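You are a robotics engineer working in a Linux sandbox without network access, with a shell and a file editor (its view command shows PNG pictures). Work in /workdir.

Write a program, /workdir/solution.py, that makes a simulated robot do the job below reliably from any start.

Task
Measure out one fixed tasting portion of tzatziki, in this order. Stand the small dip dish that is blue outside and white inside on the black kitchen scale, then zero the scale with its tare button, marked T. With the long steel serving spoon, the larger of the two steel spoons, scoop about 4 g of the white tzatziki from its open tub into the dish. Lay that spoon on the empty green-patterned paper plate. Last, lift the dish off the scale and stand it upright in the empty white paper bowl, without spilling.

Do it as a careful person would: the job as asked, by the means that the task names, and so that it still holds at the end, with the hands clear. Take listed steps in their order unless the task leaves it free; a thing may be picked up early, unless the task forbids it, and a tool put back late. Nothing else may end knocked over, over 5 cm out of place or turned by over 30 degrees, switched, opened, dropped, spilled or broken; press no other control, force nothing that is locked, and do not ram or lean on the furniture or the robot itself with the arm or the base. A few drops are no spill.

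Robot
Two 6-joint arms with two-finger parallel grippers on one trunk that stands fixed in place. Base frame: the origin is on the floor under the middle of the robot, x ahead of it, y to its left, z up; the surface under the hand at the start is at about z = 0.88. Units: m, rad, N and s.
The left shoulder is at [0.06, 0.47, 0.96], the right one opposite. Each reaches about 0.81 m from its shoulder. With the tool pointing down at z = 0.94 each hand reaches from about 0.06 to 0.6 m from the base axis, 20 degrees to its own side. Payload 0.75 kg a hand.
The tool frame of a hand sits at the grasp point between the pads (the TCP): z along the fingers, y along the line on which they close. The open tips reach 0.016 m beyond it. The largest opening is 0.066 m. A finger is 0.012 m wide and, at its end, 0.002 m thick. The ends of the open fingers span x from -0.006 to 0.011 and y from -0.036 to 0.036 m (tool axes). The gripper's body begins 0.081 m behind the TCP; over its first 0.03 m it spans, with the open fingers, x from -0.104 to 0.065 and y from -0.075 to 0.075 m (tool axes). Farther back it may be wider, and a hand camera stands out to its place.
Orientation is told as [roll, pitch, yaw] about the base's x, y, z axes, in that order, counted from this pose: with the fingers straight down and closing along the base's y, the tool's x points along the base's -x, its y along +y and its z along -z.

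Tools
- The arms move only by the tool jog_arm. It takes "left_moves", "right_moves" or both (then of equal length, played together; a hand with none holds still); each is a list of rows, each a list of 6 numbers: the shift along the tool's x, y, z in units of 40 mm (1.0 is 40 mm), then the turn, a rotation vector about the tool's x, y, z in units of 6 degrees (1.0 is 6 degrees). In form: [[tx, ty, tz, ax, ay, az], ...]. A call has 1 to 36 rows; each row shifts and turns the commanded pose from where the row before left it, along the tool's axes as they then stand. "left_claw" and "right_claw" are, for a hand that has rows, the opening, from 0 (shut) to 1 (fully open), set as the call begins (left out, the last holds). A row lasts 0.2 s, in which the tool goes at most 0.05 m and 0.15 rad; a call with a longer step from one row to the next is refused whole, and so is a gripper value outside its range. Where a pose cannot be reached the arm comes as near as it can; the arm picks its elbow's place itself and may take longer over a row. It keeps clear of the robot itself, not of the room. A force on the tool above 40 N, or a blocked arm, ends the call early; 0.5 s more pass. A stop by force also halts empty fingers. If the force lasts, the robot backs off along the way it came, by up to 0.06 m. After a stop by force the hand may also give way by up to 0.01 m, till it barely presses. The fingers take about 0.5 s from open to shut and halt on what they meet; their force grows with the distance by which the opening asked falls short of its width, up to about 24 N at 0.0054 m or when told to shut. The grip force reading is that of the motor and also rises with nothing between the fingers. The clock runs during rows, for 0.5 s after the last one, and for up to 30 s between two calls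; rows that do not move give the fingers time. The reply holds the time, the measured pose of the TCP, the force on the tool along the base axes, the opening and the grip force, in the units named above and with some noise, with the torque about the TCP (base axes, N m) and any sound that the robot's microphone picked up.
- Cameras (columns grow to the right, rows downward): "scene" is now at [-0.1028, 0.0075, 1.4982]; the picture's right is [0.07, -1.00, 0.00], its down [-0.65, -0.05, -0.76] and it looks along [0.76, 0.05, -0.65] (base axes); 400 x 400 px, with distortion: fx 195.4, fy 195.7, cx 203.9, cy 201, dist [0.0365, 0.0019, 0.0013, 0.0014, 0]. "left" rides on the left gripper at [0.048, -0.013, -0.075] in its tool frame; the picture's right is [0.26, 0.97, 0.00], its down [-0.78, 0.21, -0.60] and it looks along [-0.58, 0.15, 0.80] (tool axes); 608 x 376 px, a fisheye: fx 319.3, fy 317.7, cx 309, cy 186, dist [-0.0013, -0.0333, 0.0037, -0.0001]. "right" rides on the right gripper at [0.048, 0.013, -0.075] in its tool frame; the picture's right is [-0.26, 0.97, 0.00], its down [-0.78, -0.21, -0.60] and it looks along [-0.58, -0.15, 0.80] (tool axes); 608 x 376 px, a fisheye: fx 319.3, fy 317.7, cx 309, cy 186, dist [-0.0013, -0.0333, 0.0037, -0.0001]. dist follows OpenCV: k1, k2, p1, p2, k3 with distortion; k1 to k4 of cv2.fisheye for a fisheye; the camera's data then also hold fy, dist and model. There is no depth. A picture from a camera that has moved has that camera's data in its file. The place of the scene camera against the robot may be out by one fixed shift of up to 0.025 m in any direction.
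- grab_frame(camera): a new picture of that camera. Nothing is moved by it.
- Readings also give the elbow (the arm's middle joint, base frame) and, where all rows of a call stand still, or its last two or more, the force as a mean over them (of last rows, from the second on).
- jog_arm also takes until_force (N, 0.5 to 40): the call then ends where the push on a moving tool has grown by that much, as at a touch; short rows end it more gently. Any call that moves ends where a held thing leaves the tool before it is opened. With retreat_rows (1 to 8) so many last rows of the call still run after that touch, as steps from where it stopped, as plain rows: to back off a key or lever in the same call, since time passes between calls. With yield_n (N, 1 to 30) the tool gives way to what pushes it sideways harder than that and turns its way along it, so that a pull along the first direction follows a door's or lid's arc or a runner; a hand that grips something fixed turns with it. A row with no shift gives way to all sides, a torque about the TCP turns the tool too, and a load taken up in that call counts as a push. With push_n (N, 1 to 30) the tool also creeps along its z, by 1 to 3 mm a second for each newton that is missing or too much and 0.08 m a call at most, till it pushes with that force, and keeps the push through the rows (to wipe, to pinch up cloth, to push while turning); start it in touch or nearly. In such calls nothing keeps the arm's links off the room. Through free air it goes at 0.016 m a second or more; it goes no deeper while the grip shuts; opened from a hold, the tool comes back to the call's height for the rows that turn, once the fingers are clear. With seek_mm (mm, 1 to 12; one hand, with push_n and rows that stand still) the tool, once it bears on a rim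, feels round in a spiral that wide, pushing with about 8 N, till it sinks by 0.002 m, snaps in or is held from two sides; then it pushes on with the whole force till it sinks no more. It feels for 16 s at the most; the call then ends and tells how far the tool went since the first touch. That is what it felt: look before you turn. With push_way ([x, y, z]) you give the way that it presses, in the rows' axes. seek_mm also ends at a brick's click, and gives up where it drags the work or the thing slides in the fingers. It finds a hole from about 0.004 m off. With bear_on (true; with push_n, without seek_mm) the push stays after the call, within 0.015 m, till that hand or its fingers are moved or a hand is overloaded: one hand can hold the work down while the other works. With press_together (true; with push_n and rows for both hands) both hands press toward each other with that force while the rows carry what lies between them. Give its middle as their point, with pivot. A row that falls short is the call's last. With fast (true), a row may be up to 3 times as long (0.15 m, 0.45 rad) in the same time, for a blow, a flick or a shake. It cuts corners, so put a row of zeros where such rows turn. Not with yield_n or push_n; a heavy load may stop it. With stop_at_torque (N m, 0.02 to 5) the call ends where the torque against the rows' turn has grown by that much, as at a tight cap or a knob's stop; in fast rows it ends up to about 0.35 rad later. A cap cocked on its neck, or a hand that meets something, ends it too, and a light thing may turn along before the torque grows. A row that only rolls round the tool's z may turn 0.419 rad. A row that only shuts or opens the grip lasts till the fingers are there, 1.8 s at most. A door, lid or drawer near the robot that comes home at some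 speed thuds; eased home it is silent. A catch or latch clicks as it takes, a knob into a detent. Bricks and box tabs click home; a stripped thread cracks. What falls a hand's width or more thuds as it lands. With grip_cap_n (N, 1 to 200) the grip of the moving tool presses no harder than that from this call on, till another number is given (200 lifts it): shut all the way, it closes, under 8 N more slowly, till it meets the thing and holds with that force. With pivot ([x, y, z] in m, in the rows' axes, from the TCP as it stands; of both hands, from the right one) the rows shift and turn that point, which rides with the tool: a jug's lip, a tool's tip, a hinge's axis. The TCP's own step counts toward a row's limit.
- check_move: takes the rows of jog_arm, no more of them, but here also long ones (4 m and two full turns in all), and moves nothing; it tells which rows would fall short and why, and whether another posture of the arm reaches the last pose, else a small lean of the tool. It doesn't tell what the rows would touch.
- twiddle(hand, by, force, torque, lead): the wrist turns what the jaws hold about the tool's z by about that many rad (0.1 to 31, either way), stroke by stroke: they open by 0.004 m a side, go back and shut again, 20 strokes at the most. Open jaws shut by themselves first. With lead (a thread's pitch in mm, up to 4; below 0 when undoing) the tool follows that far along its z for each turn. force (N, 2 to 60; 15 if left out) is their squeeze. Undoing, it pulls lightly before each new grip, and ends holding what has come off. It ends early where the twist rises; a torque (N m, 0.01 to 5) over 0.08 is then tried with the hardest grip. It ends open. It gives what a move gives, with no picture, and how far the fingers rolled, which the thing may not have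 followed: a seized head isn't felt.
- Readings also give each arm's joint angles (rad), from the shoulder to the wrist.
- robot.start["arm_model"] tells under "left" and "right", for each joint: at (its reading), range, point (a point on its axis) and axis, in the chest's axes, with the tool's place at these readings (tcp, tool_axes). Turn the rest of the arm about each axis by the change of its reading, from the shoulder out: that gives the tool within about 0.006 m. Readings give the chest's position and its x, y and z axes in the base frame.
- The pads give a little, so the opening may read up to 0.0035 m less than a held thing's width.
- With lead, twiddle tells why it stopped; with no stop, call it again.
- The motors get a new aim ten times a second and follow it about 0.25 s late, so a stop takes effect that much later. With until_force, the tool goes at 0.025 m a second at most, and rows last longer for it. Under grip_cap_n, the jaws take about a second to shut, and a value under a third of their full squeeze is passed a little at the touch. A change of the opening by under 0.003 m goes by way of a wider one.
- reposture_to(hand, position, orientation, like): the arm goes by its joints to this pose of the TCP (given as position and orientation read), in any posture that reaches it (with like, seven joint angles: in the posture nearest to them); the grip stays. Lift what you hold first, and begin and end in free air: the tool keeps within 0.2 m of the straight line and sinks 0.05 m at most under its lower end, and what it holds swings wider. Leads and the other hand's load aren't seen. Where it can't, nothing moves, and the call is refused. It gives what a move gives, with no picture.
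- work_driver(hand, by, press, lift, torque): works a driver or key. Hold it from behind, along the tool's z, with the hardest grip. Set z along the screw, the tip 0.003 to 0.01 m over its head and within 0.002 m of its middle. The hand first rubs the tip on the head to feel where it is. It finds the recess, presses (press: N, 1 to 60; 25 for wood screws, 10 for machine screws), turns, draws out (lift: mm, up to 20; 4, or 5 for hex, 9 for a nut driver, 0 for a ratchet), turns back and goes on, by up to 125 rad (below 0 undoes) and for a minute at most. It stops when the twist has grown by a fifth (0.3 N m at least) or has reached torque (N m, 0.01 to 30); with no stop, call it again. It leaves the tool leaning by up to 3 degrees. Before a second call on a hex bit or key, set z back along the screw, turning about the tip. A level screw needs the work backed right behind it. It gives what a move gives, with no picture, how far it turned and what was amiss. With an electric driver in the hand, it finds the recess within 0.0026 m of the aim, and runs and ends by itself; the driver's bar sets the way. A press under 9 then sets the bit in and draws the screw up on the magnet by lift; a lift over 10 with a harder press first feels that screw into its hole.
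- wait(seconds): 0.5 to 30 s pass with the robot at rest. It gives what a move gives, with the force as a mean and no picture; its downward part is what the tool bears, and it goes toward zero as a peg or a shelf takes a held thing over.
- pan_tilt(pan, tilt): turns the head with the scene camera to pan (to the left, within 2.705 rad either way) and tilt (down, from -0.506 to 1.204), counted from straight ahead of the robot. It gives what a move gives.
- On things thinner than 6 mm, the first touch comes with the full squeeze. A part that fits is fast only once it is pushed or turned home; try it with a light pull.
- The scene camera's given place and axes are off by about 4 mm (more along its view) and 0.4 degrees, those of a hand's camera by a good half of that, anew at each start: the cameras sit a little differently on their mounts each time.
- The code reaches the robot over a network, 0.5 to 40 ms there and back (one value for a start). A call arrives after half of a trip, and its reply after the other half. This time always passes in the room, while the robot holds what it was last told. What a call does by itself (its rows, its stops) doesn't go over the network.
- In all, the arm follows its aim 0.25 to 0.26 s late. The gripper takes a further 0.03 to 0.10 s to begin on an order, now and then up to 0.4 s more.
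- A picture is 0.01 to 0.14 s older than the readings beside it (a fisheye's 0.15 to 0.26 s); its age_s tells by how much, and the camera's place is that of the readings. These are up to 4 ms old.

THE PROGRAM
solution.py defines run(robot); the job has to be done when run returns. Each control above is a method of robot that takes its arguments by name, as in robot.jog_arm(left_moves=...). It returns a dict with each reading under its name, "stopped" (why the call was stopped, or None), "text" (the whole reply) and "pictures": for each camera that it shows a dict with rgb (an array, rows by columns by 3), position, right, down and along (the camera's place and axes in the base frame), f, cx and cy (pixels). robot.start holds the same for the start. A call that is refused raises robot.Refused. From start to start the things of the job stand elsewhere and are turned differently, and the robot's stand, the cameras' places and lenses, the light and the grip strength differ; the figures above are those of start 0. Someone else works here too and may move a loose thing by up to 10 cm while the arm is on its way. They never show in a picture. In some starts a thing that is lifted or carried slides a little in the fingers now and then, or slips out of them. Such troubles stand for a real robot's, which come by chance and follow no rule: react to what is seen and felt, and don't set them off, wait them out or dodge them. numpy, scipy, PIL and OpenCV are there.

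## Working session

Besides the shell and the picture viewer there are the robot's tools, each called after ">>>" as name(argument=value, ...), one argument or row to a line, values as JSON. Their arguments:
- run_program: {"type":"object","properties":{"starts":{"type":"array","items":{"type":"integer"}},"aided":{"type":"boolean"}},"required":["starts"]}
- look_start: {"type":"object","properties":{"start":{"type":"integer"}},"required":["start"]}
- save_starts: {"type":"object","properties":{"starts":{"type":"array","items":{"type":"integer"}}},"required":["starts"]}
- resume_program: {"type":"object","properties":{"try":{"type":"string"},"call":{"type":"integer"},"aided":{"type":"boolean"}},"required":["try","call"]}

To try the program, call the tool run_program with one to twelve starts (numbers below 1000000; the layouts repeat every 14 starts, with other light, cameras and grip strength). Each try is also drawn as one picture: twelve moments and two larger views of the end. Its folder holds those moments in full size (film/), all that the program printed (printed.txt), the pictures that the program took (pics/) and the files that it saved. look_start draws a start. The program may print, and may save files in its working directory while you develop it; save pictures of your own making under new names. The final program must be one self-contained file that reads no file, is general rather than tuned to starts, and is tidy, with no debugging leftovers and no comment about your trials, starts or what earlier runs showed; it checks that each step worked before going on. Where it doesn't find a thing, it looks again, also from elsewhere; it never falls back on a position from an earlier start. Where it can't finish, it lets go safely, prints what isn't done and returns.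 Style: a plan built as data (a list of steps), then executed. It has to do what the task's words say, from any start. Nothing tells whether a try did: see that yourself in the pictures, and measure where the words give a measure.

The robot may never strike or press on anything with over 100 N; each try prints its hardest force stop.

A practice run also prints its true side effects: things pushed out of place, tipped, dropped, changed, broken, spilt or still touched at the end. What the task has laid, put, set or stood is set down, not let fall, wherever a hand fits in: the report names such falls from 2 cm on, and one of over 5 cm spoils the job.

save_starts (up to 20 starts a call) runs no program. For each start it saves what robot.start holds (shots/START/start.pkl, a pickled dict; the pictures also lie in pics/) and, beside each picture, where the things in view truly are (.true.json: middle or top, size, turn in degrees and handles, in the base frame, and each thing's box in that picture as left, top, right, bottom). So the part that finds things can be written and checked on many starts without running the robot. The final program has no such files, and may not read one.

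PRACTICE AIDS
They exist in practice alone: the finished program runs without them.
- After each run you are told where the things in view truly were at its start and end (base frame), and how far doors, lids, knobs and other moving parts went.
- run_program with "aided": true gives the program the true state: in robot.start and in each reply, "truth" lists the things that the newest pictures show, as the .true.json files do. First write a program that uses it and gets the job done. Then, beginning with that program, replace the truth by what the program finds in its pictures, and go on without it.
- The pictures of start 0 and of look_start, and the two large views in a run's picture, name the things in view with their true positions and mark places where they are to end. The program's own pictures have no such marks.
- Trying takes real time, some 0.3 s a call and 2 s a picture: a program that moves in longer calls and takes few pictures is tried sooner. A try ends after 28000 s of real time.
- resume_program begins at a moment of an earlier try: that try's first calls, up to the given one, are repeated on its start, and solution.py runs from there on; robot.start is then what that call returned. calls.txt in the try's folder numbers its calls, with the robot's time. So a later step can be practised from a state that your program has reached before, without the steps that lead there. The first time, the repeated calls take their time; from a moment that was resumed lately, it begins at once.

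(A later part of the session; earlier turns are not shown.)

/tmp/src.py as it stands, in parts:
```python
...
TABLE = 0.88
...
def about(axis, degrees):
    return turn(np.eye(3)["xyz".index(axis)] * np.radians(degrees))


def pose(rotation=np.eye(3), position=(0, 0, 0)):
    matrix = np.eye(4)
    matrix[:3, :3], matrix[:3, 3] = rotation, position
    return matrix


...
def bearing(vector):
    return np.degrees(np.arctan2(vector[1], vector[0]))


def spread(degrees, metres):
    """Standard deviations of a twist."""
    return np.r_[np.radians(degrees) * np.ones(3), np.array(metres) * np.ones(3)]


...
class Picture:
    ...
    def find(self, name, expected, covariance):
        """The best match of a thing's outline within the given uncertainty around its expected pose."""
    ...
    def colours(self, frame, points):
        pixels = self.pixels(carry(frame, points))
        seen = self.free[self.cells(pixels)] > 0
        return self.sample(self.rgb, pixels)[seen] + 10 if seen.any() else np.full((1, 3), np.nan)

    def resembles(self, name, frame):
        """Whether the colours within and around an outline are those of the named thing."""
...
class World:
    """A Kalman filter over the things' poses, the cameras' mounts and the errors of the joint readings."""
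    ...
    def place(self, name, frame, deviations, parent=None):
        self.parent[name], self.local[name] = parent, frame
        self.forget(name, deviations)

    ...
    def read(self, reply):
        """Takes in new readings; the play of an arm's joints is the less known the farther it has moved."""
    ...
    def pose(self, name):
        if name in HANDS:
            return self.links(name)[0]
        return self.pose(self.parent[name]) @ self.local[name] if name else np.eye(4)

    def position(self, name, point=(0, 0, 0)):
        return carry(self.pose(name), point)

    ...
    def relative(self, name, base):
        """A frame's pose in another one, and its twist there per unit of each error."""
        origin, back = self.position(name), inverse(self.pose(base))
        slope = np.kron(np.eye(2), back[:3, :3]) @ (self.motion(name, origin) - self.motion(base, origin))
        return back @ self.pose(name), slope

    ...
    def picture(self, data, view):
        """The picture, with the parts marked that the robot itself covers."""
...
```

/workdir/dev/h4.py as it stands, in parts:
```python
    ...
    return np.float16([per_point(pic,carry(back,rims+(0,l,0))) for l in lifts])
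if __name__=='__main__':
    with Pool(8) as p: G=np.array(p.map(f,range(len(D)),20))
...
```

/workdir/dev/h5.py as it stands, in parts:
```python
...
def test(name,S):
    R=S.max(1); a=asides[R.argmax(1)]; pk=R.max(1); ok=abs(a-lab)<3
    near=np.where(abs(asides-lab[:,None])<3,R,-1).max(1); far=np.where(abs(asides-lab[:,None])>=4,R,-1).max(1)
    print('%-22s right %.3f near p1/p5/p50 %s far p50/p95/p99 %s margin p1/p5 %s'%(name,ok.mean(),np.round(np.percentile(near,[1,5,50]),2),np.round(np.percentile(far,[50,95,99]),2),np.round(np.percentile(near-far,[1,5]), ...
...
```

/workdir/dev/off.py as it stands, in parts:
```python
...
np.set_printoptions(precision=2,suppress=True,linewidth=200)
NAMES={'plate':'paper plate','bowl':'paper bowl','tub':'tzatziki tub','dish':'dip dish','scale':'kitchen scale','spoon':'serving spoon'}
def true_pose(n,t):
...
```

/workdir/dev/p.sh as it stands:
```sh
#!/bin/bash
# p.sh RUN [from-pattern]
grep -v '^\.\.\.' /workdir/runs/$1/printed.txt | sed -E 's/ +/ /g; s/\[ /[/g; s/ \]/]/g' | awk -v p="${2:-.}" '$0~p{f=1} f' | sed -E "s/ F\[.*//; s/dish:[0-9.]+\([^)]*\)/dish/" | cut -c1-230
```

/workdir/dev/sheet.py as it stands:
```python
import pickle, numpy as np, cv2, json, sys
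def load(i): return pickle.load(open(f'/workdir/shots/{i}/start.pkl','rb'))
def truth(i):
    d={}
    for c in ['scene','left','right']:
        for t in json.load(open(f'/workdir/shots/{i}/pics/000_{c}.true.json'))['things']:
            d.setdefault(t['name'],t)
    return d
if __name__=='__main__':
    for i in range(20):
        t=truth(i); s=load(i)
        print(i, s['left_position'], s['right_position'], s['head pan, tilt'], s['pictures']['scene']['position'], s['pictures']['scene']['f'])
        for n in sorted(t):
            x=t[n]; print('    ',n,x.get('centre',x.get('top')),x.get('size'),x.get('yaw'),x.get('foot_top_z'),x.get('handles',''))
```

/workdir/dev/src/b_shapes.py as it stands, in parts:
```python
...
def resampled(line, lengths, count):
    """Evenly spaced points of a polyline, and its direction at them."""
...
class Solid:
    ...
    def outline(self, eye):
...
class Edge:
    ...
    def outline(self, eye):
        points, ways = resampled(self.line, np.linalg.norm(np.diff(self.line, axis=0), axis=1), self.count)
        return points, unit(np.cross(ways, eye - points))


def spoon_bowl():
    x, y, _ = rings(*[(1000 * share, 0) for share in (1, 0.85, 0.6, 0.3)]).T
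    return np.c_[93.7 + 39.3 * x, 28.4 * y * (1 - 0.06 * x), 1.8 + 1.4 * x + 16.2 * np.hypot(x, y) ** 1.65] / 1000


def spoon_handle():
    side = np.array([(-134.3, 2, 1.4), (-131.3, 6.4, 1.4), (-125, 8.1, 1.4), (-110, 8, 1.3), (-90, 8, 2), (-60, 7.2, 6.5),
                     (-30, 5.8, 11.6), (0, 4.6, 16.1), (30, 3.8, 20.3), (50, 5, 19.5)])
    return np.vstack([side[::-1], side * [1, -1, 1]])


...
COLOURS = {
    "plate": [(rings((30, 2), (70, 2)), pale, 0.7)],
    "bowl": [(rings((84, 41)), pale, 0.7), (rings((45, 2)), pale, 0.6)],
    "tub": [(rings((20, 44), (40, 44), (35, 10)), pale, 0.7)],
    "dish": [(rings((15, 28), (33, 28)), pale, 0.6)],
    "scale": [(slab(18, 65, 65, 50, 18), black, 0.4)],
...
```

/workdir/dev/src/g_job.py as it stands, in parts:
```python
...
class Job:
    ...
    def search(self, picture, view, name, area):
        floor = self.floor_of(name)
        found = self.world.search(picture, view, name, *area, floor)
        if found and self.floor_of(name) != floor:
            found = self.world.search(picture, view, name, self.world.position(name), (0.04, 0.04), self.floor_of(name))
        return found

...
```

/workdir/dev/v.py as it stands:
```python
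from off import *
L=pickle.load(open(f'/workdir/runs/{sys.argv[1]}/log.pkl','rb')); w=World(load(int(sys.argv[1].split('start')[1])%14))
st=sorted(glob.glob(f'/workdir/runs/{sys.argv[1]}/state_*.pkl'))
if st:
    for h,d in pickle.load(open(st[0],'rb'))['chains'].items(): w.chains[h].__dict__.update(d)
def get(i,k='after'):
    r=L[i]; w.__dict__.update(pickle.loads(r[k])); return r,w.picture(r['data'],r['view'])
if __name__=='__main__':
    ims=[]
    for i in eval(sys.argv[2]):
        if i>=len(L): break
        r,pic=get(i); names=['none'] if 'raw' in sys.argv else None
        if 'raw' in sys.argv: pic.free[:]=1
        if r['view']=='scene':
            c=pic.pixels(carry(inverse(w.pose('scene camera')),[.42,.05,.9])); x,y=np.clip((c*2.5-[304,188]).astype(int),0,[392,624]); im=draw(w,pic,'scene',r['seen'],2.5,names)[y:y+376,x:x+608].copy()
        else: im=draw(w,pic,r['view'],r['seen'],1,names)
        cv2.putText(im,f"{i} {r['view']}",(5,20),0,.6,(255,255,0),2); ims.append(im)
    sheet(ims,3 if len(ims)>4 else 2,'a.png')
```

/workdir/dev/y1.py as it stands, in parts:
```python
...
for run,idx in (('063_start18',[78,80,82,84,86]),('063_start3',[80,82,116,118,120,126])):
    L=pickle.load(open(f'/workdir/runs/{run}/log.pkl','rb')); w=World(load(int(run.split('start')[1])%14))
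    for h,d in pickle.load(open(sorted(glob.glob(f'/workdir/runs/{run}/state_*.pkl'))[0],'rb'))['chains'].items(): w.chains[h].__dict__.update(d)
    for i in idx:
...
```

```bash
cd /workdir/dev; ./p.sh 064_start102 "take_spoon" | head -50; ./p.sh 064_start104 "take_spoon" | head -40
```

```text
## checkpoint take_spoon call 47 t 61.5 real 175
 L15 c48 t62 scene plate:1.00 bowl:1.00 tub:0.76 dish scale:0.82 spoon:0.77(tip[0.7 -1.6 0.8] yaw-0.1 pitch-0.3/0)
 L16 c49 t62 scene plate:1.00 bowl:1.00 tub:0.76 dish scale:0.82 spoon:0.78(tip[0.8 -1.6 0.8] yaw-0.2 pitch-0.3/0)
 L17 c52 t66 left plate:1.00 tub:0.75 scale:0.69 spoon:0.84(tip[1. -1.1 0.6] yaw-0.0 pitch-0.2/0)
 L18 c54 t71 left bowl:0.62 tub:0.88 dish [scale 1.0] spoon:0.82(tip[0.6 -0.8 0.7] yaw0.1 pitch-0.2/0)
 L19 c56 t72 left bowl:0.56 tub:0.79 dish scale:0.68 spoon:0.76(tip[0.4 -0.3 0.7] yaw0.2 pitch-0.1/0)
 !!MOVED serving spoon [315. 133. 890.] [66. 28. 1.] 4.0
 L20 c60 t77 left [bowl 0.8] tub:0.71 [dish 0.9]([0.2 0.2 -0.5] tilt0/0) [scale 1.0] [spoon 1.0](tip[-61.6 -37.3 38.9] yaw-3.8 pitch-0.1/17)
Trying to scoop 4 g of tzatziki into the dish: the spoon isn't where it was.
## checkpoint measure_out call 67 t 94.3 real 256
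## checkpoint take_spoon call 67 t 94.3 real 256
 L21 c68 t94 scene plate:1.00 bowl:1.00 tub:0.76 dish scale:0.85 [spoon 1.0](tip[-61.7 -37.3 38.9] yaw-3.8 pitch-0.1/17)
 SEARCH scene spoon False
 L22 c69 t94 scene plate:1.00 bowl:1.00 tub:0.76 dish scale:0.83 [spoon 1.0](tip[-61.7 -37.3 38.9] yaw-3.8 pitch-0.1/17)
 SEARCH scene spoon False
 L23 c72 t100 left plate:1.00 tub:0.87
 SEARCH left spoon False
 L24 c74 t111 left plate:1.00 tub:0.87 dish scale:0.66
 SEARCH left spoon False
 L25 c77 t120 right tub:0.84 dish scale:0.90
 SEARCH right spoon False
 L26 c79 t126 right bowl:0.95 tub:0.94 dish scale:0.76
 SEARCH right spoon False
Trying to scoop 4 g of tzatziki into the dish: the spoon isn't to be seen.
## checkpoint measure_out call 81 t 136.5 real 371
## checkpoint take_spoon call 81 t 136.5 real 371
 L27 c82 t136 scene plate:1.00 bowl:1.00 tub:0.76 dish scale:0.84 [spoon 1.0](tip[-61.7 -37.3 38.9] yaw-3.8 pitch-0.1/17)
 SEARCH scene spoon False
 L28 c83 t136 scene plate:1.00 bowl:1.00 tub:0.76 dish scale:0.82 [spoon 1.0](tip[-61.7 -37.3 38.9] yaw-3.8 pitch-0.1/17)
 SEARCH scene spoon False
 L29 c85 t141 left plate:1.00 tub:0.86
 SEARCH left spoon False
 L30 c87 t153 left plate:1.00 tub:0.86 dish scale:0.66
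 SEARCH left spoon False
 L31 c90 t163 right tub:0.83 dish scale:0.84
 SEARCH right spoon False
 L32 c92 t168 right bowl:0.97 tub:0.96 dish scale:0.81
 SEARCH right spoon False
Trying to scoop 4 g of tzatziki into the dish: the spoon isn't to be seen.
## checkpoint measure_out call 94 t 178.8 real 484
## checkpoint take_spoon call 94 t 178.8 real 484
 L33 c95 t179 scene plate:1.00 bowl:1.00 tub:0.76 dish scale:0.82 [spoon 1.0](tip[-61.6 -37.2 38.9] yaw-3.8 pitch-0.2/17)
 SEARCH scene spoon False
 L34 c96 t179 scene plate:1.00 bowl:1.00 tub:0.76 dish scale:0.82 [spoon 1.0](tip[-61.6 -37.2 38.9] yaw-3.8 pitch-0.2/17)
 SEARCH scene spoon False
 L35 c98 t183 left plate:1.00 tub:0.82
 SEARCH left spoon False
 L36 c100 t194 left plate:1.00 tub:0.86 dish scale:0.59
 SEARCH left spoon False
 L37 c103 t204 right tub:0.86 dish scale:0.89
## checkpoint take_spoon call 46 t 61.1 real 169
 L15 c47 t61 scene plate:1.00 bowl:1.00 tub:0.81 dish scale:0.78 spoon:0.78(tip[-1.1 -0.4 -0.] yaw0.4 pitch-0.1/0)
 L16 c48 t61 scene plate:1.00 bowl:1.00 tub:0.79 dish scale:0.75 spoon:0.77(tip[-1. -0.4 0.] yaw0.4 pitch-0.1/0)
 L17 c51 t66 left plate:1.00 tub:0.85 scale:0.66 spoon:0.82(tip[0.2 -0.3 0.1] yaw0.1 pitch-0.1/0)
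 L18 c53 t69 left bowl:0.70 tub:0.82 dish scale:0.56 spoon:0.90(tip[1. 0.1 0.2] yaw0.0 pitch-0.1/0)
 L19 c55 t70 left [bowl 0.9] tub:0.90 dish scale:0.67 spoon:0.75(tip[1.4 0.2 0.2] yaw-0.0 pitch-0.1/0)
 !!MOVED serving spoon [315. 83. 890.] [88. 2. 1.] 0.0
 L20 c58 t74 left [bowl 0.8] tub:0.85 dish [scale 1.0] [spoon 1.0](tip[-86.6 -1.7 -0.8] yaw-0.0 pitch-0.1/0)
Trying to scoop 4 g of tzatziki into the dish: the spoon isn't where it was.
## checkpoint measure_out call 65 t 91.2 real 241
## checkpoint take_spoon call 65 t 91.2 real 241
 L21 c66 t91 scene plate:1.00 bowl:1.00 tub:0.81 dish scale:0.75 [spoon 1.0](tip[-86.6 -1.7 -0.8] yaw-0.0 pitch-0.1/0)
 SEARCH scene spoon (array([405.5, 80.3, 880.]), array([91.6, -2.5, 0.5]))
 L22 c67 t91 scene plate:1.00 bowl:1.00 tub:0.81 dish scale:0.76 spoon:0.70(tip[3.9 2.3 -0.5] yaw2.8 pitch-0.0/0)
## checkpoint draw_spoon_to call 67 t 91.2 real 246
 L23 c72 t105 left dish scale:0.82 [spoon 0.8](tip[4. 2.2 -0.4] yaw2.8 pitch-0.0/0)
 SEARCH left spoon False
 L24 c73 t105 scene plate:1.00 bowl:1.00 tub:0.85 dish scale:0.75 spoon:0.59(tip[3.9 2.4 -0.4] yaw2.9 pitch-0.0/0)
 L25 c75 t109 left scale:0.70 spoon:0.83(tip[3.2 -0.2 -0.2] yaw1.8 pitch-0.1/0)
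Trying to scoop 4 g of tzatziki into the dish: the left arm can't reach there.
## checkpoint measure_out call 88 t 133.0 real 331
## checkpoint take_spoon call 88 t 133.0 real 331
 !!MOVED serving spoon [403. 85. 891.] [-98. -3. -1.] -2.0
 L26 c89 t133 scene plate:1.00 bowl:1.00 tub:0.80 dish scale:0.76 spoon:0.83(tip[1.1 0.5 3.] yaw0.0 pitch-0.0/1)
 L27 c90 t133 scene plate:1.00 bowl:1.00 tub:0.80 dish scale:0.77 spoon:0.85(tip[0.8 0.3 3.1] yaw-0.0 pitch-0.1/1)
 L28 c93 t137 left plate:1.00 tub:0.83 scale:0.70 spoon:0.93(tip[1.2 0.5 3.1] yaw0.2 pitch-0.0/1)
 L29 c95 t143 left bowl:0.62 tub:0.86 dish scale:0.56 spoon:0.87(tip[1.1 0.8 3.3] yaw0.2 pitch-0.0/1)
 L30 c97 t144 left [bowl 1.0] tub:0.89 dish scale:0.70 spoon:0.79(tip[1.1 0.8 3.4] yaw0.2 pitch-0.1/1)
 L31 c100 t148 left [bowl 0.8] tub:0.76 dish [scale 0.9] spoon:0.85(tip[1.6 0.8 3.] yaw0.2 pitch-0.0/1)
 L32 c105 t154 left 
 handle -2.5 w1.9 true -4 yaw 0
 L33 c106 t154 left 
 handle -2.5 w1.9 true -5 yaw 0
 L34 c107 t154 left tub:0.75 spoon:0.92(tip[-0.7 1.1 1.] yaw-0.3 pitch11.7/12)
 L35 c108 t154 right bowl:1.00 scale:0.71
 L36 c109 t154 scene plate:1.00 bowl:1.00 tub:0.79 dish scale:0.76 [spoon 0.9](tip[-0.5 1.1 -0.] yaw-0.3 pitch11.7/12)
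 L37 c111 t157 right scale:0.83
 display 0 (0 0.94, 8 0.86)
## checkpoint scoop call 111 t 157.1 real 421
 L38 c112 t157 left 
```

```bash
cd /workdir/dev; python3 v.py 064_start102 "[19,20,21,23,24,25]" raw
```

```text
(no output)
```

View /workdir/view/a.png

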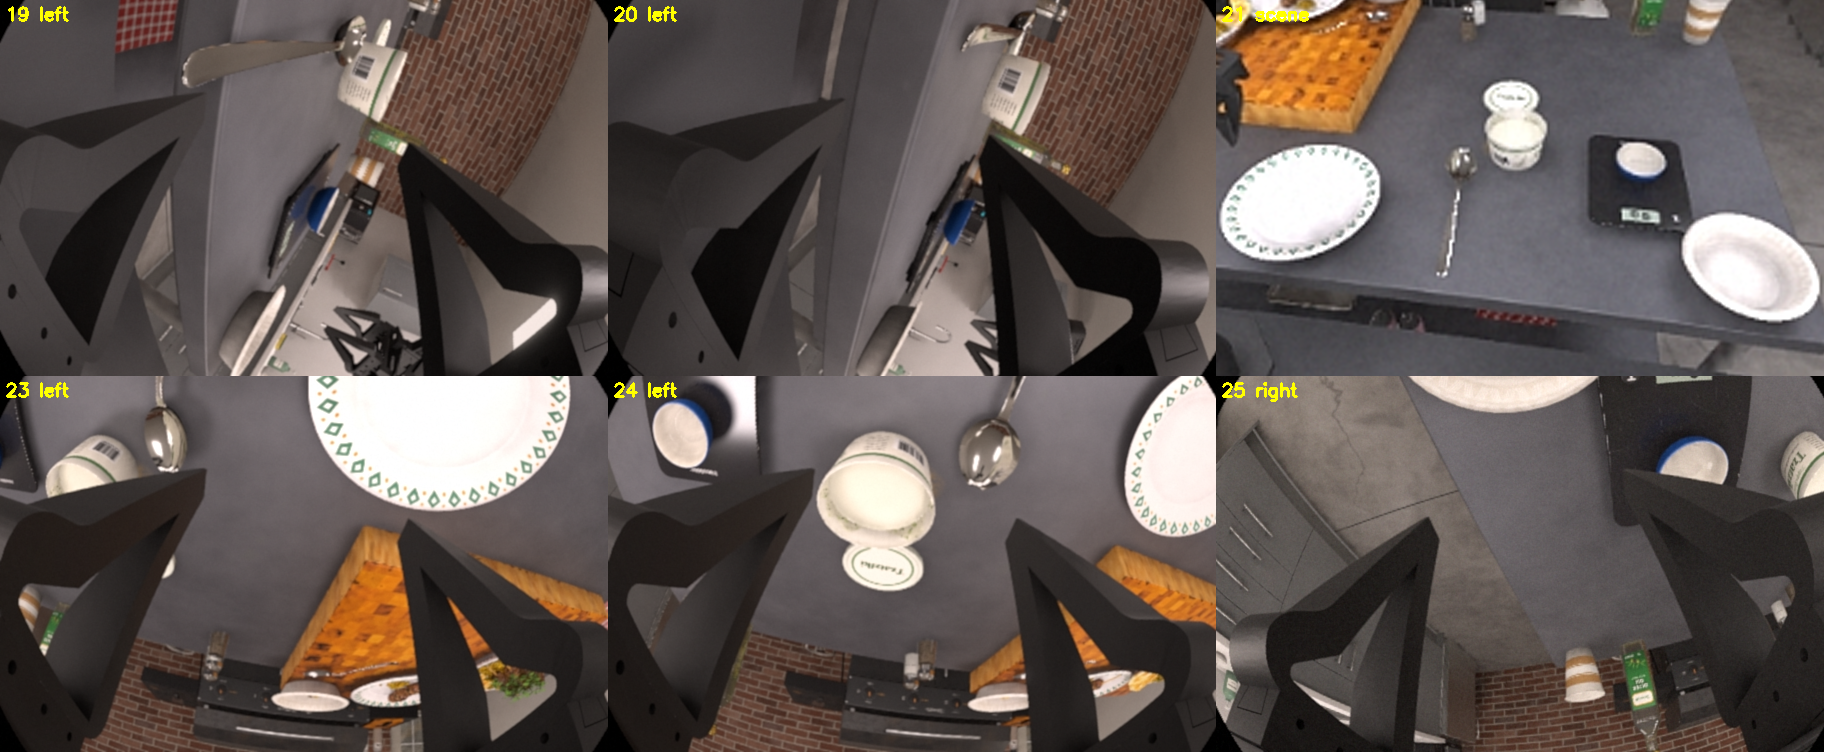

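```bash
cd /workdir/dev; cat > y2.py <<'E'
from off import *
run=sys.argv[1]; L=pickle.load(open(f'/workdir/runs/{run}/log.pkl','rb')); w=World(load(int(run.split('start')[1])%14))
for h,d in pickle.load(open(sorted(glob.glob(f'/workdir/runs/{run}/state_*.pkl'))[0],'rb'))['chains'].items(): w.chains[h].__dict__.update(d)
_s=World.sight
def sight(self,p,n,c):
    f,sl=self.relative(n,c); s=p.find(n,f,sl@self.covariance@sl.T); P=self.pose(c)@s.frame
    print('   cand',P[:3,3]*1000,'yaw %.0f roll %.0f'%(bearing(P[:3,0]),np.degrees(np.arcsin(P[2,1]))),'sup %.2f'%s.support,p.resembles(n,s.frame)); return s if s.support>.55 else None
World.sight=sight
for i in eval(sys.argv[2]):
    r=L[i]; w.__dict__.update(pickle.loads(r['before'])); pic=w.picture(r['data'],r['view']); t=r['truth'].get('serving spoon'); print(i,r['view'],t and {k:t[k] for k in t if k in('centre','yaw','tilt')})
    print(w.search(pic,r['view'],'spoon',w.position('spoon'),(.13,.13)))
    if t:
      for roll in(-17,0,17):
        c=np.array(t['centre']); R=about('z',t['yaw'])@about('x',roll); off=w.position('scale')-[*L[21]['truth']['kitchen scale']['centre'][:2],TABLE]
        w.place('spoon',pose(R,c+off-R@[0,0,.0105]),spread([2,.3,2],[.004,.004,.001])); print(' true',roll,end=''); w.sight(pic,'spoon',r['view']+' camera')
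print(L[21]['truth']['serving spoon'])
E
python3 y2.py 064_start102 "[21,27,24]"; grep -h "tip.*/[0-9]*)" ../runs/0[56]*_start*/printed.txt | grep -E "scene.*spoon" | grep -E "pitch-?0\.[0-9]/([3-9]|[1-9][0-9])" | wc -l; for f in ../runs/0[456]*_start*/printed.txt; do grep -A1 "MOVED serving spoon \[[0-9]*\. *[-0-9]*\. 890" $f | grep -oE "(MOVED.*|pitch[-0-9.]*/[0-9]*)" | head -2 | tr '\n' ' ' | sed "s|^|$(basename $(dirname $f)) |;s|$|\n|" ; done | grep MOVED | head -40
```

```text
21 scene {'centre': [0.381, 0.161, 0.891], 'yaw': 4.0, 'tilt': 17}
   cand [377.78 156.9  879.94] yaw 4 roll -0 sup 0.74 False
   cand [378.96 157.06 879.9 ] yaw 4 roll -0 sup 0.74 False
   cand [368.6  159.39 880.  ] yaw 176 roll 0 sup 0.45 False
False
 true -17   cand [378.63 153.27 880.47] yaw 2 roll -17 sup 0.71 False
 true 0   cand [377.53 157.   879.94] yaw 4 roll -0 sup 0.73 False
 true 17   cand [376.77 160.78 880.35] yaw 5 roll 17 sup 0.68 True
27 scene {'centre': [0.381, 0.161, 0.891], 'yaw': 4.0, 'tilt': 17}
   cand [378.14 157.02 879.95] yaw 3 roll -0 sup 0.68 False
   cand [379.25 157.18 879.92] yaw 3 roll -0 sup 0.70 False
   cand [366.72 157.56 879.99] yaw 174 roll 0 sup 0.48 False
   cand [369.11 158.58 879.97] yaw 174 roll -0 sup 0.50 False
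   cand [371.8  158.93 879.96] yaw 175 roll -0 sup 0.40 False
False
 true -17   cand [378.79 153.5  880.47] yaw 2 roll -17 sup 0.69 False
 true 0   cand [377.64 157.3  879.95] yaw 4 roll -0 sup 0.70 False
 true 17   cand [376.88 160.99 880.33] yaw 5 roll 17 sup 0.68 True
24 left {'centre': [0.381, 0.161, 0.891], 'yaw': 4.0, 'tilt': 17}
False
 true -17   cand [381.45 153.63 881.35] yaw 7 roll -15 sup 0.69 True
 true 0   cand [377.7  157.64 880.26] yaw 5 roll 1 sup 0.82 True
 true 17   cand [378.52 164.   879.23] yaw 4 roll 17 sup 0.80 True
{'name': 'serving spoon', 'centre': [0.381, 0.161, 0.891], 'size': [0.268, 0.057, 0.021], 'yaw': 4.0, 'tilt': 17, 'foot_top_z': [0.872, 0.911], 'handles': [[0.344, 0.159, 0.891]]}
54
047_start14 MOVED serving spoon [365. 133. 890.] [ 58. -22.   1.] -3.0 pitch-0.1/1 
047_start18 MOVED serving spoon [315. 133. 890.] [34. 37.  1.] 5.0 pitch-0.2/10 
051_start1 MOVED serving spoon [315. 133. 890.] [ 51. -32.   1.] -2.0 pitch-0.1/8 
052_start13 MOVED serving spoon [315. 133. 890.] [-44.  -3.  -4.] -1.0 pitch0.1/3 
052_start15 MOVED serving spoon [315. 133. 890.] [-47.   1.  -4.] 0.0 pitch0.1/4 
052_start18 MOVED serving spoon [315. 133. 890.] [-67.  -6.  -7.] -1.0 pitch0.2/6 
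052_start2 MOVED serving spoon [315.  83. 890.] [-29.  -2.  -2.] 0.0 pitch0.1/2 
052_start3 MOVED serving spoon [315. 183. 890.] [34. -8.  1.] -1.0 pitch0.0/3 
052_start5 MOVED serving spoon [315. 133. 890.] [ 10. -22.   1.] -4.0 pitch-0.1/12 
053_start2 MOVED serving spoon [315.  85. 890.] [52. 15.  1.] 0.0 pitch-0.0/0 
054_start1 MOVED serving spoon [315. 133. 890.] [63. -8.  1.] -1.0 pitch-0.0/3 
054_start3 MOVED serving spoon [315. 183. 890.] [ 41. -34.   1.] 0.0 pitch-0.1/11 
055_start1 MOVED serving spoon [315. 133. 890.] [61. -3.  1.] 0.0 pitch-0.1/3 
057_start12 MOVED serving spoon [315. 183. 890.] [ 18. -68.   1.] -17.0 pitch-0.1/3 
057_start3 MOVED serving spoon [318. 183. 890.] [93. -3.  1.] 0.0 pitch0.0/0 
058_start2 MOVED serving spoon [315.  83. 890.] [34. 44.  1.] 5.0 pitch-0.1/12 
058_start7 MOVED serving spoon [315.  83. 890.] [29. 38.  1.] 5.0 pitch-0.1/14 
061_start10 MOVED serving spoon [465.  83. 890.] [22.  6.  1.] 1.0 pitch-0.1/2 
061_start9 MOVED serving spoon [365. 133. 890.] [56.  7.  1.] 0.0 pitch-0.1/0 
064_start102 MOVED serving spoon [315. 133. 890.] [66. 28.  1.] 4.0 pitch-0.1/17 
064_start104 MOVED serving spoon [315.  83. 890.] [88.  2.  1.] 0.0 pitch-0.1/0 
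```

```bash
cd /workdir/dev; cat > y3.py <<'E'
# search test: spoon candidates with their colour shares, true and false
from off import *
from multiprocessing import Pool
import os,re
def shares(self,name,frame):
    points,normals,_=outline(name,frame); margin=max(0.008,4*np.linalg.norm(frame[:3,3])/self.data["f"])
    around=self.colours(frame,points+margin*normals); ground=np.median(around,axis=0)
    return [np.mean(test(*np.log((around if place is None else self.colours(frame,place))/ground).T)) for place,test,share in COLOURS[name]]
def job(a):
    run,i=a; L=pickle.load(open(f'{run}/log.pkl','rb')); w=World(load(int(run.split('start')[1])%14))
    for h,d in pickle.load(open(sorted(glob.glob(f'{run}/state_*.pkl'))[0],'rb'))['chains'].items(): w.chains[h].__dict__.update(d)
    r=L[i]; w.__dict__.update(pickle.loads(r['before'])); pic=w.picture(r['data'],r['view']); t=r['truth'].get('serving spoon'); out=[]
    def sight(p,n,c):
        f,sl=w.relative(n,c); s=p.find(n,f,sl@w.covariance@sl.T); P=w.pose(c)@s.frame
        good=np.linalg.norm(P[:2,3]-t['centre'][:2])<.02 and np.cos(np.radians(bearing(P[:3,0])-t['yaw']))>.98
        out.append((good,s.support,*shares(p,n,s.frame))); return None
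    w.sight=sight; Picture.resembles=lambda s,n,f: shares(s,n,f)[0]>.55
    w.search(pic,'scene','spoon',(0.5,0),(0.3,0.6))
    return run[14:],i,t.get('tilt',0),out
J=[]
for run in sorted(glob.glob('/workdir/runs/0[456]*_start*')):
    if not os.path.exists(run+'/log.pkl') or run[14:17]<'047': continue
    txt=open(run+'/printed.txt').read(); m=re.search(r'MOVED serving spoon \[\d*\. *[-\d]*\. 890',txt)
    if m:
        k=re.search(r'  L(\d+) c\d+ t\d+ scene',txt[m.end():])
        if k: J.append((run,int(k[1])))
    elif run[14:17]=='064': J.append((run,0))
if __name__=='__main__':
  with Pool(2) as p:
    for run,i,tilt,out in p.imap(job,J):
        g=[o[1:] for o in out if o[0]]; b=[o[1:] for o in out if not o[0]]
        print(run,i,tilt,'TRUE',np.array(max(g)) if g else None,'FALSE',[np.array(x) for x in sorted(b)[::-1][:2]])
E
time python3 y3.py 2>&1 | sed 's/array//g'
```

```text
047_start14 20 0 TRUE [0.76 0.82 0.35 0.35] FALSE [([0.72, 0.85, 0.55, 0.  ]), ([0.69, 0.55, 0.  , 0.01])]
047_start18 20 3 TRUE [0.75 0.99 0.6  0.35] FALSE [([0.65, 0.86, 0.3 , 0.04]), ([0.62, 0.7 , 0.  , 0.  ])]
051_start1 8 3 TRUE None FALSE [([0.75, 0.72, 0.2 , 0.  ]), ([0.66, 0.79, 0.45, 0.44])]
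052_start2 13 12 TRUE None FALSE [([0.58, 0.58, 0.15, 0.  ]), ([0.58, 0.65, 0.1 , 0.  ])]
053_start2 16 0 TRUE [0.72 0.92 0.4  0.43] FALSE [([0.62, 0.58, 0.05, 0.  ]), ([0.6 , 0.54, 0.15, 0.  ])]
054_start1 8 3 TRUE None FALSE [([0.76, 0.83, 0.  , 0.  ]), ([0.74, 0.72, 0.2 , 0.  ])]
054_start3 8 17 TRUE [0.75 0.89 0.85 0.39] FALSE [([0.76, 0.83, 0.  , 0.03]), ([0.74, 0.96, 0.  , 0.  ])]
055_start1 21 3 TRUE [0.6  0.97 0.35 0.39] FALSE [([0.75, 0.9 , 0.  , 0.  ]), ([0.75, 0.91, 0.  , 0.  ])]
057_start12 8 3 TRUE [0.66 0.86 0.5  0.49] FALSE [([0.84, 0.86, 0.  , 0.  ]), ([0.81, 0.86, 0.  , 0.  ])]
057_start3 9 0 TRUE [0.72 0.95 0.4  0.28] FALSE [([0.75, 0.96, 0.  , 0.  ]), ([0.73, 0.94, 0.  , 0.  ])]
058_start2 8 0 TRUE [0.79 0.97 0.75 0.51] FALSE [([0.66, 0.56, 0.05, 0.  ]), ([0.64, 0.67, 0.  , 0.  ])]
058_start7 9 17 TRUE [0.66 0.97 0.8  0.33] FALSE [([0.64, 0.61, 0.  , 0.04]), ([0.58, 0.72, 0.15, 0.  ])]
061_start10 10 0 TRUE [0.66 0.97 0.1  0.2 ] FALSE [([0.48, 0.57, 0.2 , 1.  ]), ([0.43, 0.59, 0.05, 0.01])]
061_start9 8 0 TRUE [0.77 0.92 0.5  0.52] FALSE [([0.71, 0.66, 0.1 , 0.12]), ([0.7 , 0.5 , 0.15, 0.05])]
064_start100 0 0 TRUE [0.74 0.85 0.4  0.36] FALSE [([0.69, 0.52, 0.05, 0.  ]), ([0.62, 0.58, 0.  , 0.05])]
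064_start101 0 0 TRUE [0.83 0.9  0.75 0.49] FALSE [([0.73, 0.84, 0.  , 0.  ]), ([0.72, 0.36, 0.15, 0.15])]
064_start102 21 17 TRUE None FALSE [([0.66, 0.6 , 0.05, 0.04]), ([0.65, 0.63, 0.2 , 0.05])]
064_start103 0 0 TRUE [0.84 0.88 0.7  0.48] FALSE [([0.72, 0.48, 0.3 , 0.  ]), ([0.71, 0.61, 0.  , 0.09])]
064_start104 21 0 TRUE [0.65 0.92 0.35 0.36] FALSE [([0.69, 0.76, 0.05, 0.  ]), ([0.68, 0.8 , 0.  , 0.  ])]
064_start105 0 0 TRUE [0.8  0.85 0.85 0.54] FALSE [([0.71, 0.6 , 0.05, 0.  ]), ([0.65, 0.67, 0.05, 0.04])]
064_start106 0 0 TRUE [0.86 0.86 0.6  0.43] FALSE [([0.59, 0.49, 0.  , 0.  ]), ([0.54, 0.57, 0.15, 0.22])]
064_start107 0 0 TRUE [0.87 0.92 0.7  0.49] FALSE [([0.69, 0.53, 0.15, 0.12]), ([0.67, 0.75, 0.45, 0.07])]
064_start108 0 0 TRUE [0.82 0.91 0.65 0.42] FALSE [([0.77, 0.92, 0.65, 0.51]), ([0.63, 0.76, 0.4 , 0.04])]
064_start109 0 0 TRUE [0.87 0.84 0.75 0.53] FALSE [([0.66, 0.63, 0.25, 0.  ]), ([0.63, 0.58, 0.15, 0.02])]
064_start110 0 0 TRUE [0.84 0.85 0.6  0.43] FALSE [([0.75, 0.95, 0.  , 0.  ]), ([0.72, 0.85, 0.  , 0.1 ])]
064_start111 0 0 TRUE [0.88 0.88 0.75 0.42] FALSE [([0.75, 0.49, 0.15, 0.12]), ([0.7 , 0.75, 0.1 , 0.05])]
real	0m10.812s
user	0m18.015s
sys	0m1.373s
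```

```bash
cd /workdir/dev; cat > y4.py <<'E'
# features for true/false spoon candidates
from off import *
from multiprocessing import Pool
import os,re
HC=spoon_handle()*[1,0,1]/1000; HC=resampled(HC[:10],np.linalg.norm(np.diff(HC[:10],axis=0),axis=1),24)[0]
def feats(self,frame):
    points,normals,_=outline('spoon',frame); margin=max(0.008,4*np.linalg.norm(frame[:3,3])/self.data["f"])
    around=self.colours(frame,points+margin*normals); ground=np.median(around,axis=0)
    f=[np.mean(test(*np.log((around if place is None else self.colours(frame,place))/ground).T)) for place,test,share in COLOURS['spoon']]
    side=spoon_handle()/1000; side=resampled(side,np.linalg.norm(np.diff(side,axis=0),axis=1),48)[0]
    for place in (side*[1,.6,1],spoon_bowl()):
        r,g,b=np.log(self.colours(frame,place)/ground).T; f.append(np.mean((np.abs(g)>.15)&(abs(r-b)<.35))); f.append(np.mean((g>.1)&(abs(r-b)<.35)))
    return f
def job(a):
    run,i=a; L=pickle.load(open(f'{run}/log.pkl','rb')); w=World(load(int(run.split('start')[1])%14))
    for h,d in pickle.load(open(sorted(glob.glob(f'{run}/state_*.pkl'))[0],'rb'))['chains'].items(): w.chains[h].__dict__.update(d)
    r=L[i]; w.__dict__.update(pickle.loads(r['before'])); pic=w.picture(r['data'],r['view']); t=r['truth'].get('serving spoon'); out=[]
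    def sight(p,n,c):
        f,sl=w.relative(n,c); s=p.find(n,f,sl@w.covariance@sl.T); P=w.pose(c)@s.frame
        good=np.linalg.norm(P[:2,3]-t['centre'][:2])<.03 and np.cos(np.radians(bearing(P[:3,0])-t['yaw']))>.98
        out.append((good,s.support,*feats(p,s.frame),*P[:2,3],bearing(P[:3,0]))); return None
    w.sight=sight; Picture.resembles=lambda s,n,f: (lambda x:x[0]>.55 and x[2]>.08)(feats(s,f))
    w.search(pic,'scene','spoon',(0.5,0),(0.3,0.6)); w.search(pic,'scene','spoon',np.add(t['centre'][:2],(-.05,.03)),(0.13,0.13))
    return run[14:],i,t.get('tilt',0),out
J=[]
for run in sorted(glob.glob('/workdir/runs/0[456]*_start*')):
    if not os.path.exists(run+'/log.pkl') or run[14:17]<'047': continue
    txt=open(run+'/printed.txt').read(); m=re.search(r'MOVED serving spoon \[\d*\. *[-\d]*\. 890',txt)
    if m:
        k=re.search(r'  L(\d+) c\d+ t\d+ scene',txt[m.end():])
        if k: J.append((run,int(k[1])))
    elif run[14:17] in('064',): J.append((run,0))
if __name__=='__main__':
  with Pool(2) as p:
    for run,i,tilt,out in p.imap(job,J):
        g=[o[1:-3] for o in out if o[0]]; b=[o[1:] for o in out if not o[0] and o[1]>.58 and o[2]>.55 and o[4]>.1]
        print(run,i,tilt,'TRUE',np.array(max(g)) if g else None)
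        for x in sorted(b)[::-1][:2]: print('          false',np.array(x))
E
time python3 y4.py 2>&1 | sed 's/array//g'
```

```text
047_start14 20 0 TRUE [0.75 0.82 0.4  0.36 0.52 0.67 0.66 0.45]
          false [  0.65   0.67   0.1    0.29   0.06   0.17   0.3    0.49   0.79   0.59 155.53]
047_start18 20 3 TRUE [0.75 0.99 0.6  0.35 0.65 0.77 0.46 0.43]
051_start1 8 3 TRUE [0.69 0.8  0.5  0.45 0.6  0.71 0.49 0.56]
          false [  0.6    0.69   0.     0.17   0.     0.15   0.21   0.35   0.75   0.59 151.54]
052_start2 13 12 TRUE [0.55 0.82 0.   0.4  0.23 0.35 0.54 0.49]
          false [  0.62   0.61   0.2    0.33   0.23   0.33   0.33   0.39   0.8    0.5  111.97]
          false [  0.58   0.57   0.05   0.11   0.1    0.42   0.15   0.25   0.75   0.55 158.35]
053_start2 16 0 TRUE [0.75 0.91 0.45 0.43 0.54 0.62 0.48 0.57]
054_start1 8 3 TRUE [0.68 0.94 0.45 0.32 0.5  0.65 0.65 0.39]
          false [  0.62   0.69   0.     0.19   0.     0.15   0.23   0.4    0.75   0.59 151.83]
054_start3 8 17 TRUE [0.77 0.87 0.9  0.39 0.92 0.92 0.61 0.44]
          false [  0.62   0.58   0.05   0.15   0.1    0.25   0.15   0.35   0.67   0.62 114.76]
          false [  0.61   0.75   0.05   0.11   0.27   0.23   0.21   0.25   0.8    0.62 125.18]
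055_start1 21 3 TRUE [0.66 0.96 0.35 0.39 0.52 0.6  0.46 0.49]
057_start12 8 3 TRUE [0.68 0.86 0.5  0.49 0.42 0.67 0.5  0.59]
057_start3 9 0 TRUE [0.74 0.95 0.45 0.36 0.58 0.67 0.47 0.5 ]
          false [  0.66   0.66   0.     0.1    0.1    0.27   0.1    0.18   0.8    0.6  154.56]
          false [  0.62   0.67   0.05   0.16   0.33   0.17   0.2    0.23   0.79   0.6  134.17]
058_start2 8 0 TRUE [0.79 0.98 0.76 0.53 0.78 0.87 0.6  0.61]
058_start7 9 17 TRUE [0.7  0.97 0.8  0.32 0.88 0.9  0.59 0.39]
          false [  0.59   0.68   0.1    0.25   0.15   0.42   0.32   0.38   0.8    0.53 136.31]
061_start10 10 0 TRUE [0.66 0.97 0.1  0.2  0.19 0.25 0.62 0.25]
061_start9 8 0 TRUE [0.81 0.92 0.5  0.51 0.6  0.62 0.6  0.62]
          false [   0.71    0.66    0.1     0.12    0.15    0.56    0.12    0.34    0.78    0.61 -177.77]
064_start100 0 0 TRUE [0.75 0.84 0.4  0.36 0.73 0.77 0.57 0.42]
064_start101 0 0 TRUE [0.83 0.9  0.75 0.49 0.9  0.92 0.6  0.54]
          false [  0.68   0.75   0.35   0.25   0.62   0.56   0.82   0.28   0.3    0.2  176.91]
          false [  0.68   0.75   0.35   0.24   0.62   0.58   0.81   0.28   0.3    0.2  176.88]
064_start102 21 17 TRUE [0.73 1.   0.7  0.23 0.9  0.88 0.53 0.29]
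          false [  0.61   0.57   0.05   0.23   0.06   0.12   0.23   0.55   0.71   0.61 163.22]
          false [  0.6    0.62   0.15   0.43   0.27   0.42   0.43   0.52   0.8    0.57 129.68]
064_start103 0 0 TRUE [0.84 0.88 0.7  0.48 0.9  0.96 0.68 0.59]
          false [  0.71   0.79   0.1    0.28   0.12   0.38   0.29   0.48   0.8    0.59 136.48]
064_start104 21 0 TRUE [0.69 0.92 0.35 0.37 0.6  0.67 0.58 0.49]
064_start105 0 0 TRUE [0.8  0.85 0.85 0.54 0.9  0.96 0.61 0.6 ]
          false [  0.62   0.75   0.15   0.33   0.25   0.42   0.33   0.47   0.78   0.53 134.93]
          false [  0.61   0.75   0.15   0.44   0.58   0.17   0.46   0.55   0.33   0.14 -37.11]
064_start106 0 0 TRUE [0.87 0.85 0.55 0.44 0.71 0.75 0.66 0.52]
064_start107 0 0 TRUE [0.88 0.92 0.7  0.5  0.85 0.9  0.6  0.61]
064_start108 0 0 TRUE [0.82 0.91 0.65 0.42 0.79 0.79 0.62 0.52]
          false [0.81 0.92 0.55 0.56 0.71 0.73 0.67 0.62 0.51 0.08 2.26]
          false [   0.6     0.8     0.35    0.13    0.6     0.58    0.56    0.21    0.46    0.07 -173.2 ]
064_start109 0 0 TRUE [0.88 0.85 0.8  0.54 0.9  0.94 0.69 0.61]
          false [  0.61   0.63   0.     0.14   0.04   0.08   0.17   0.25   0.71   0.6  -63.68]
064_start110 0 0 TRUE [0.85 0.85 0.65 0.43 0.85 0.92 0.6  0.51]
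          false [  0.7    0.78   0.     0.48   0.04   0.04   0.53   0.58   0.64  -0.58 171.31]
          false [  0.69   0.63   0.1    0.17   0.29   0.19   0.17   0.3    0.79   0.6  150.35]
064_start111 0 0 TRUE [0.88 0.89 0.85 0.42 0.9  0.92 0.57 0.49]
          false [   0.64    0.75    0.4     0.25    0.6     0.56    0.89    0.28    0.29    0.15 -176.55]
          false [  0.64   0.68   0.35   0.49   0.73   0.42   0.49   0.59   0.37   0.21 -48.96]
real	0m17.118s
user	0m31.892s
sys	0m0.732s
```

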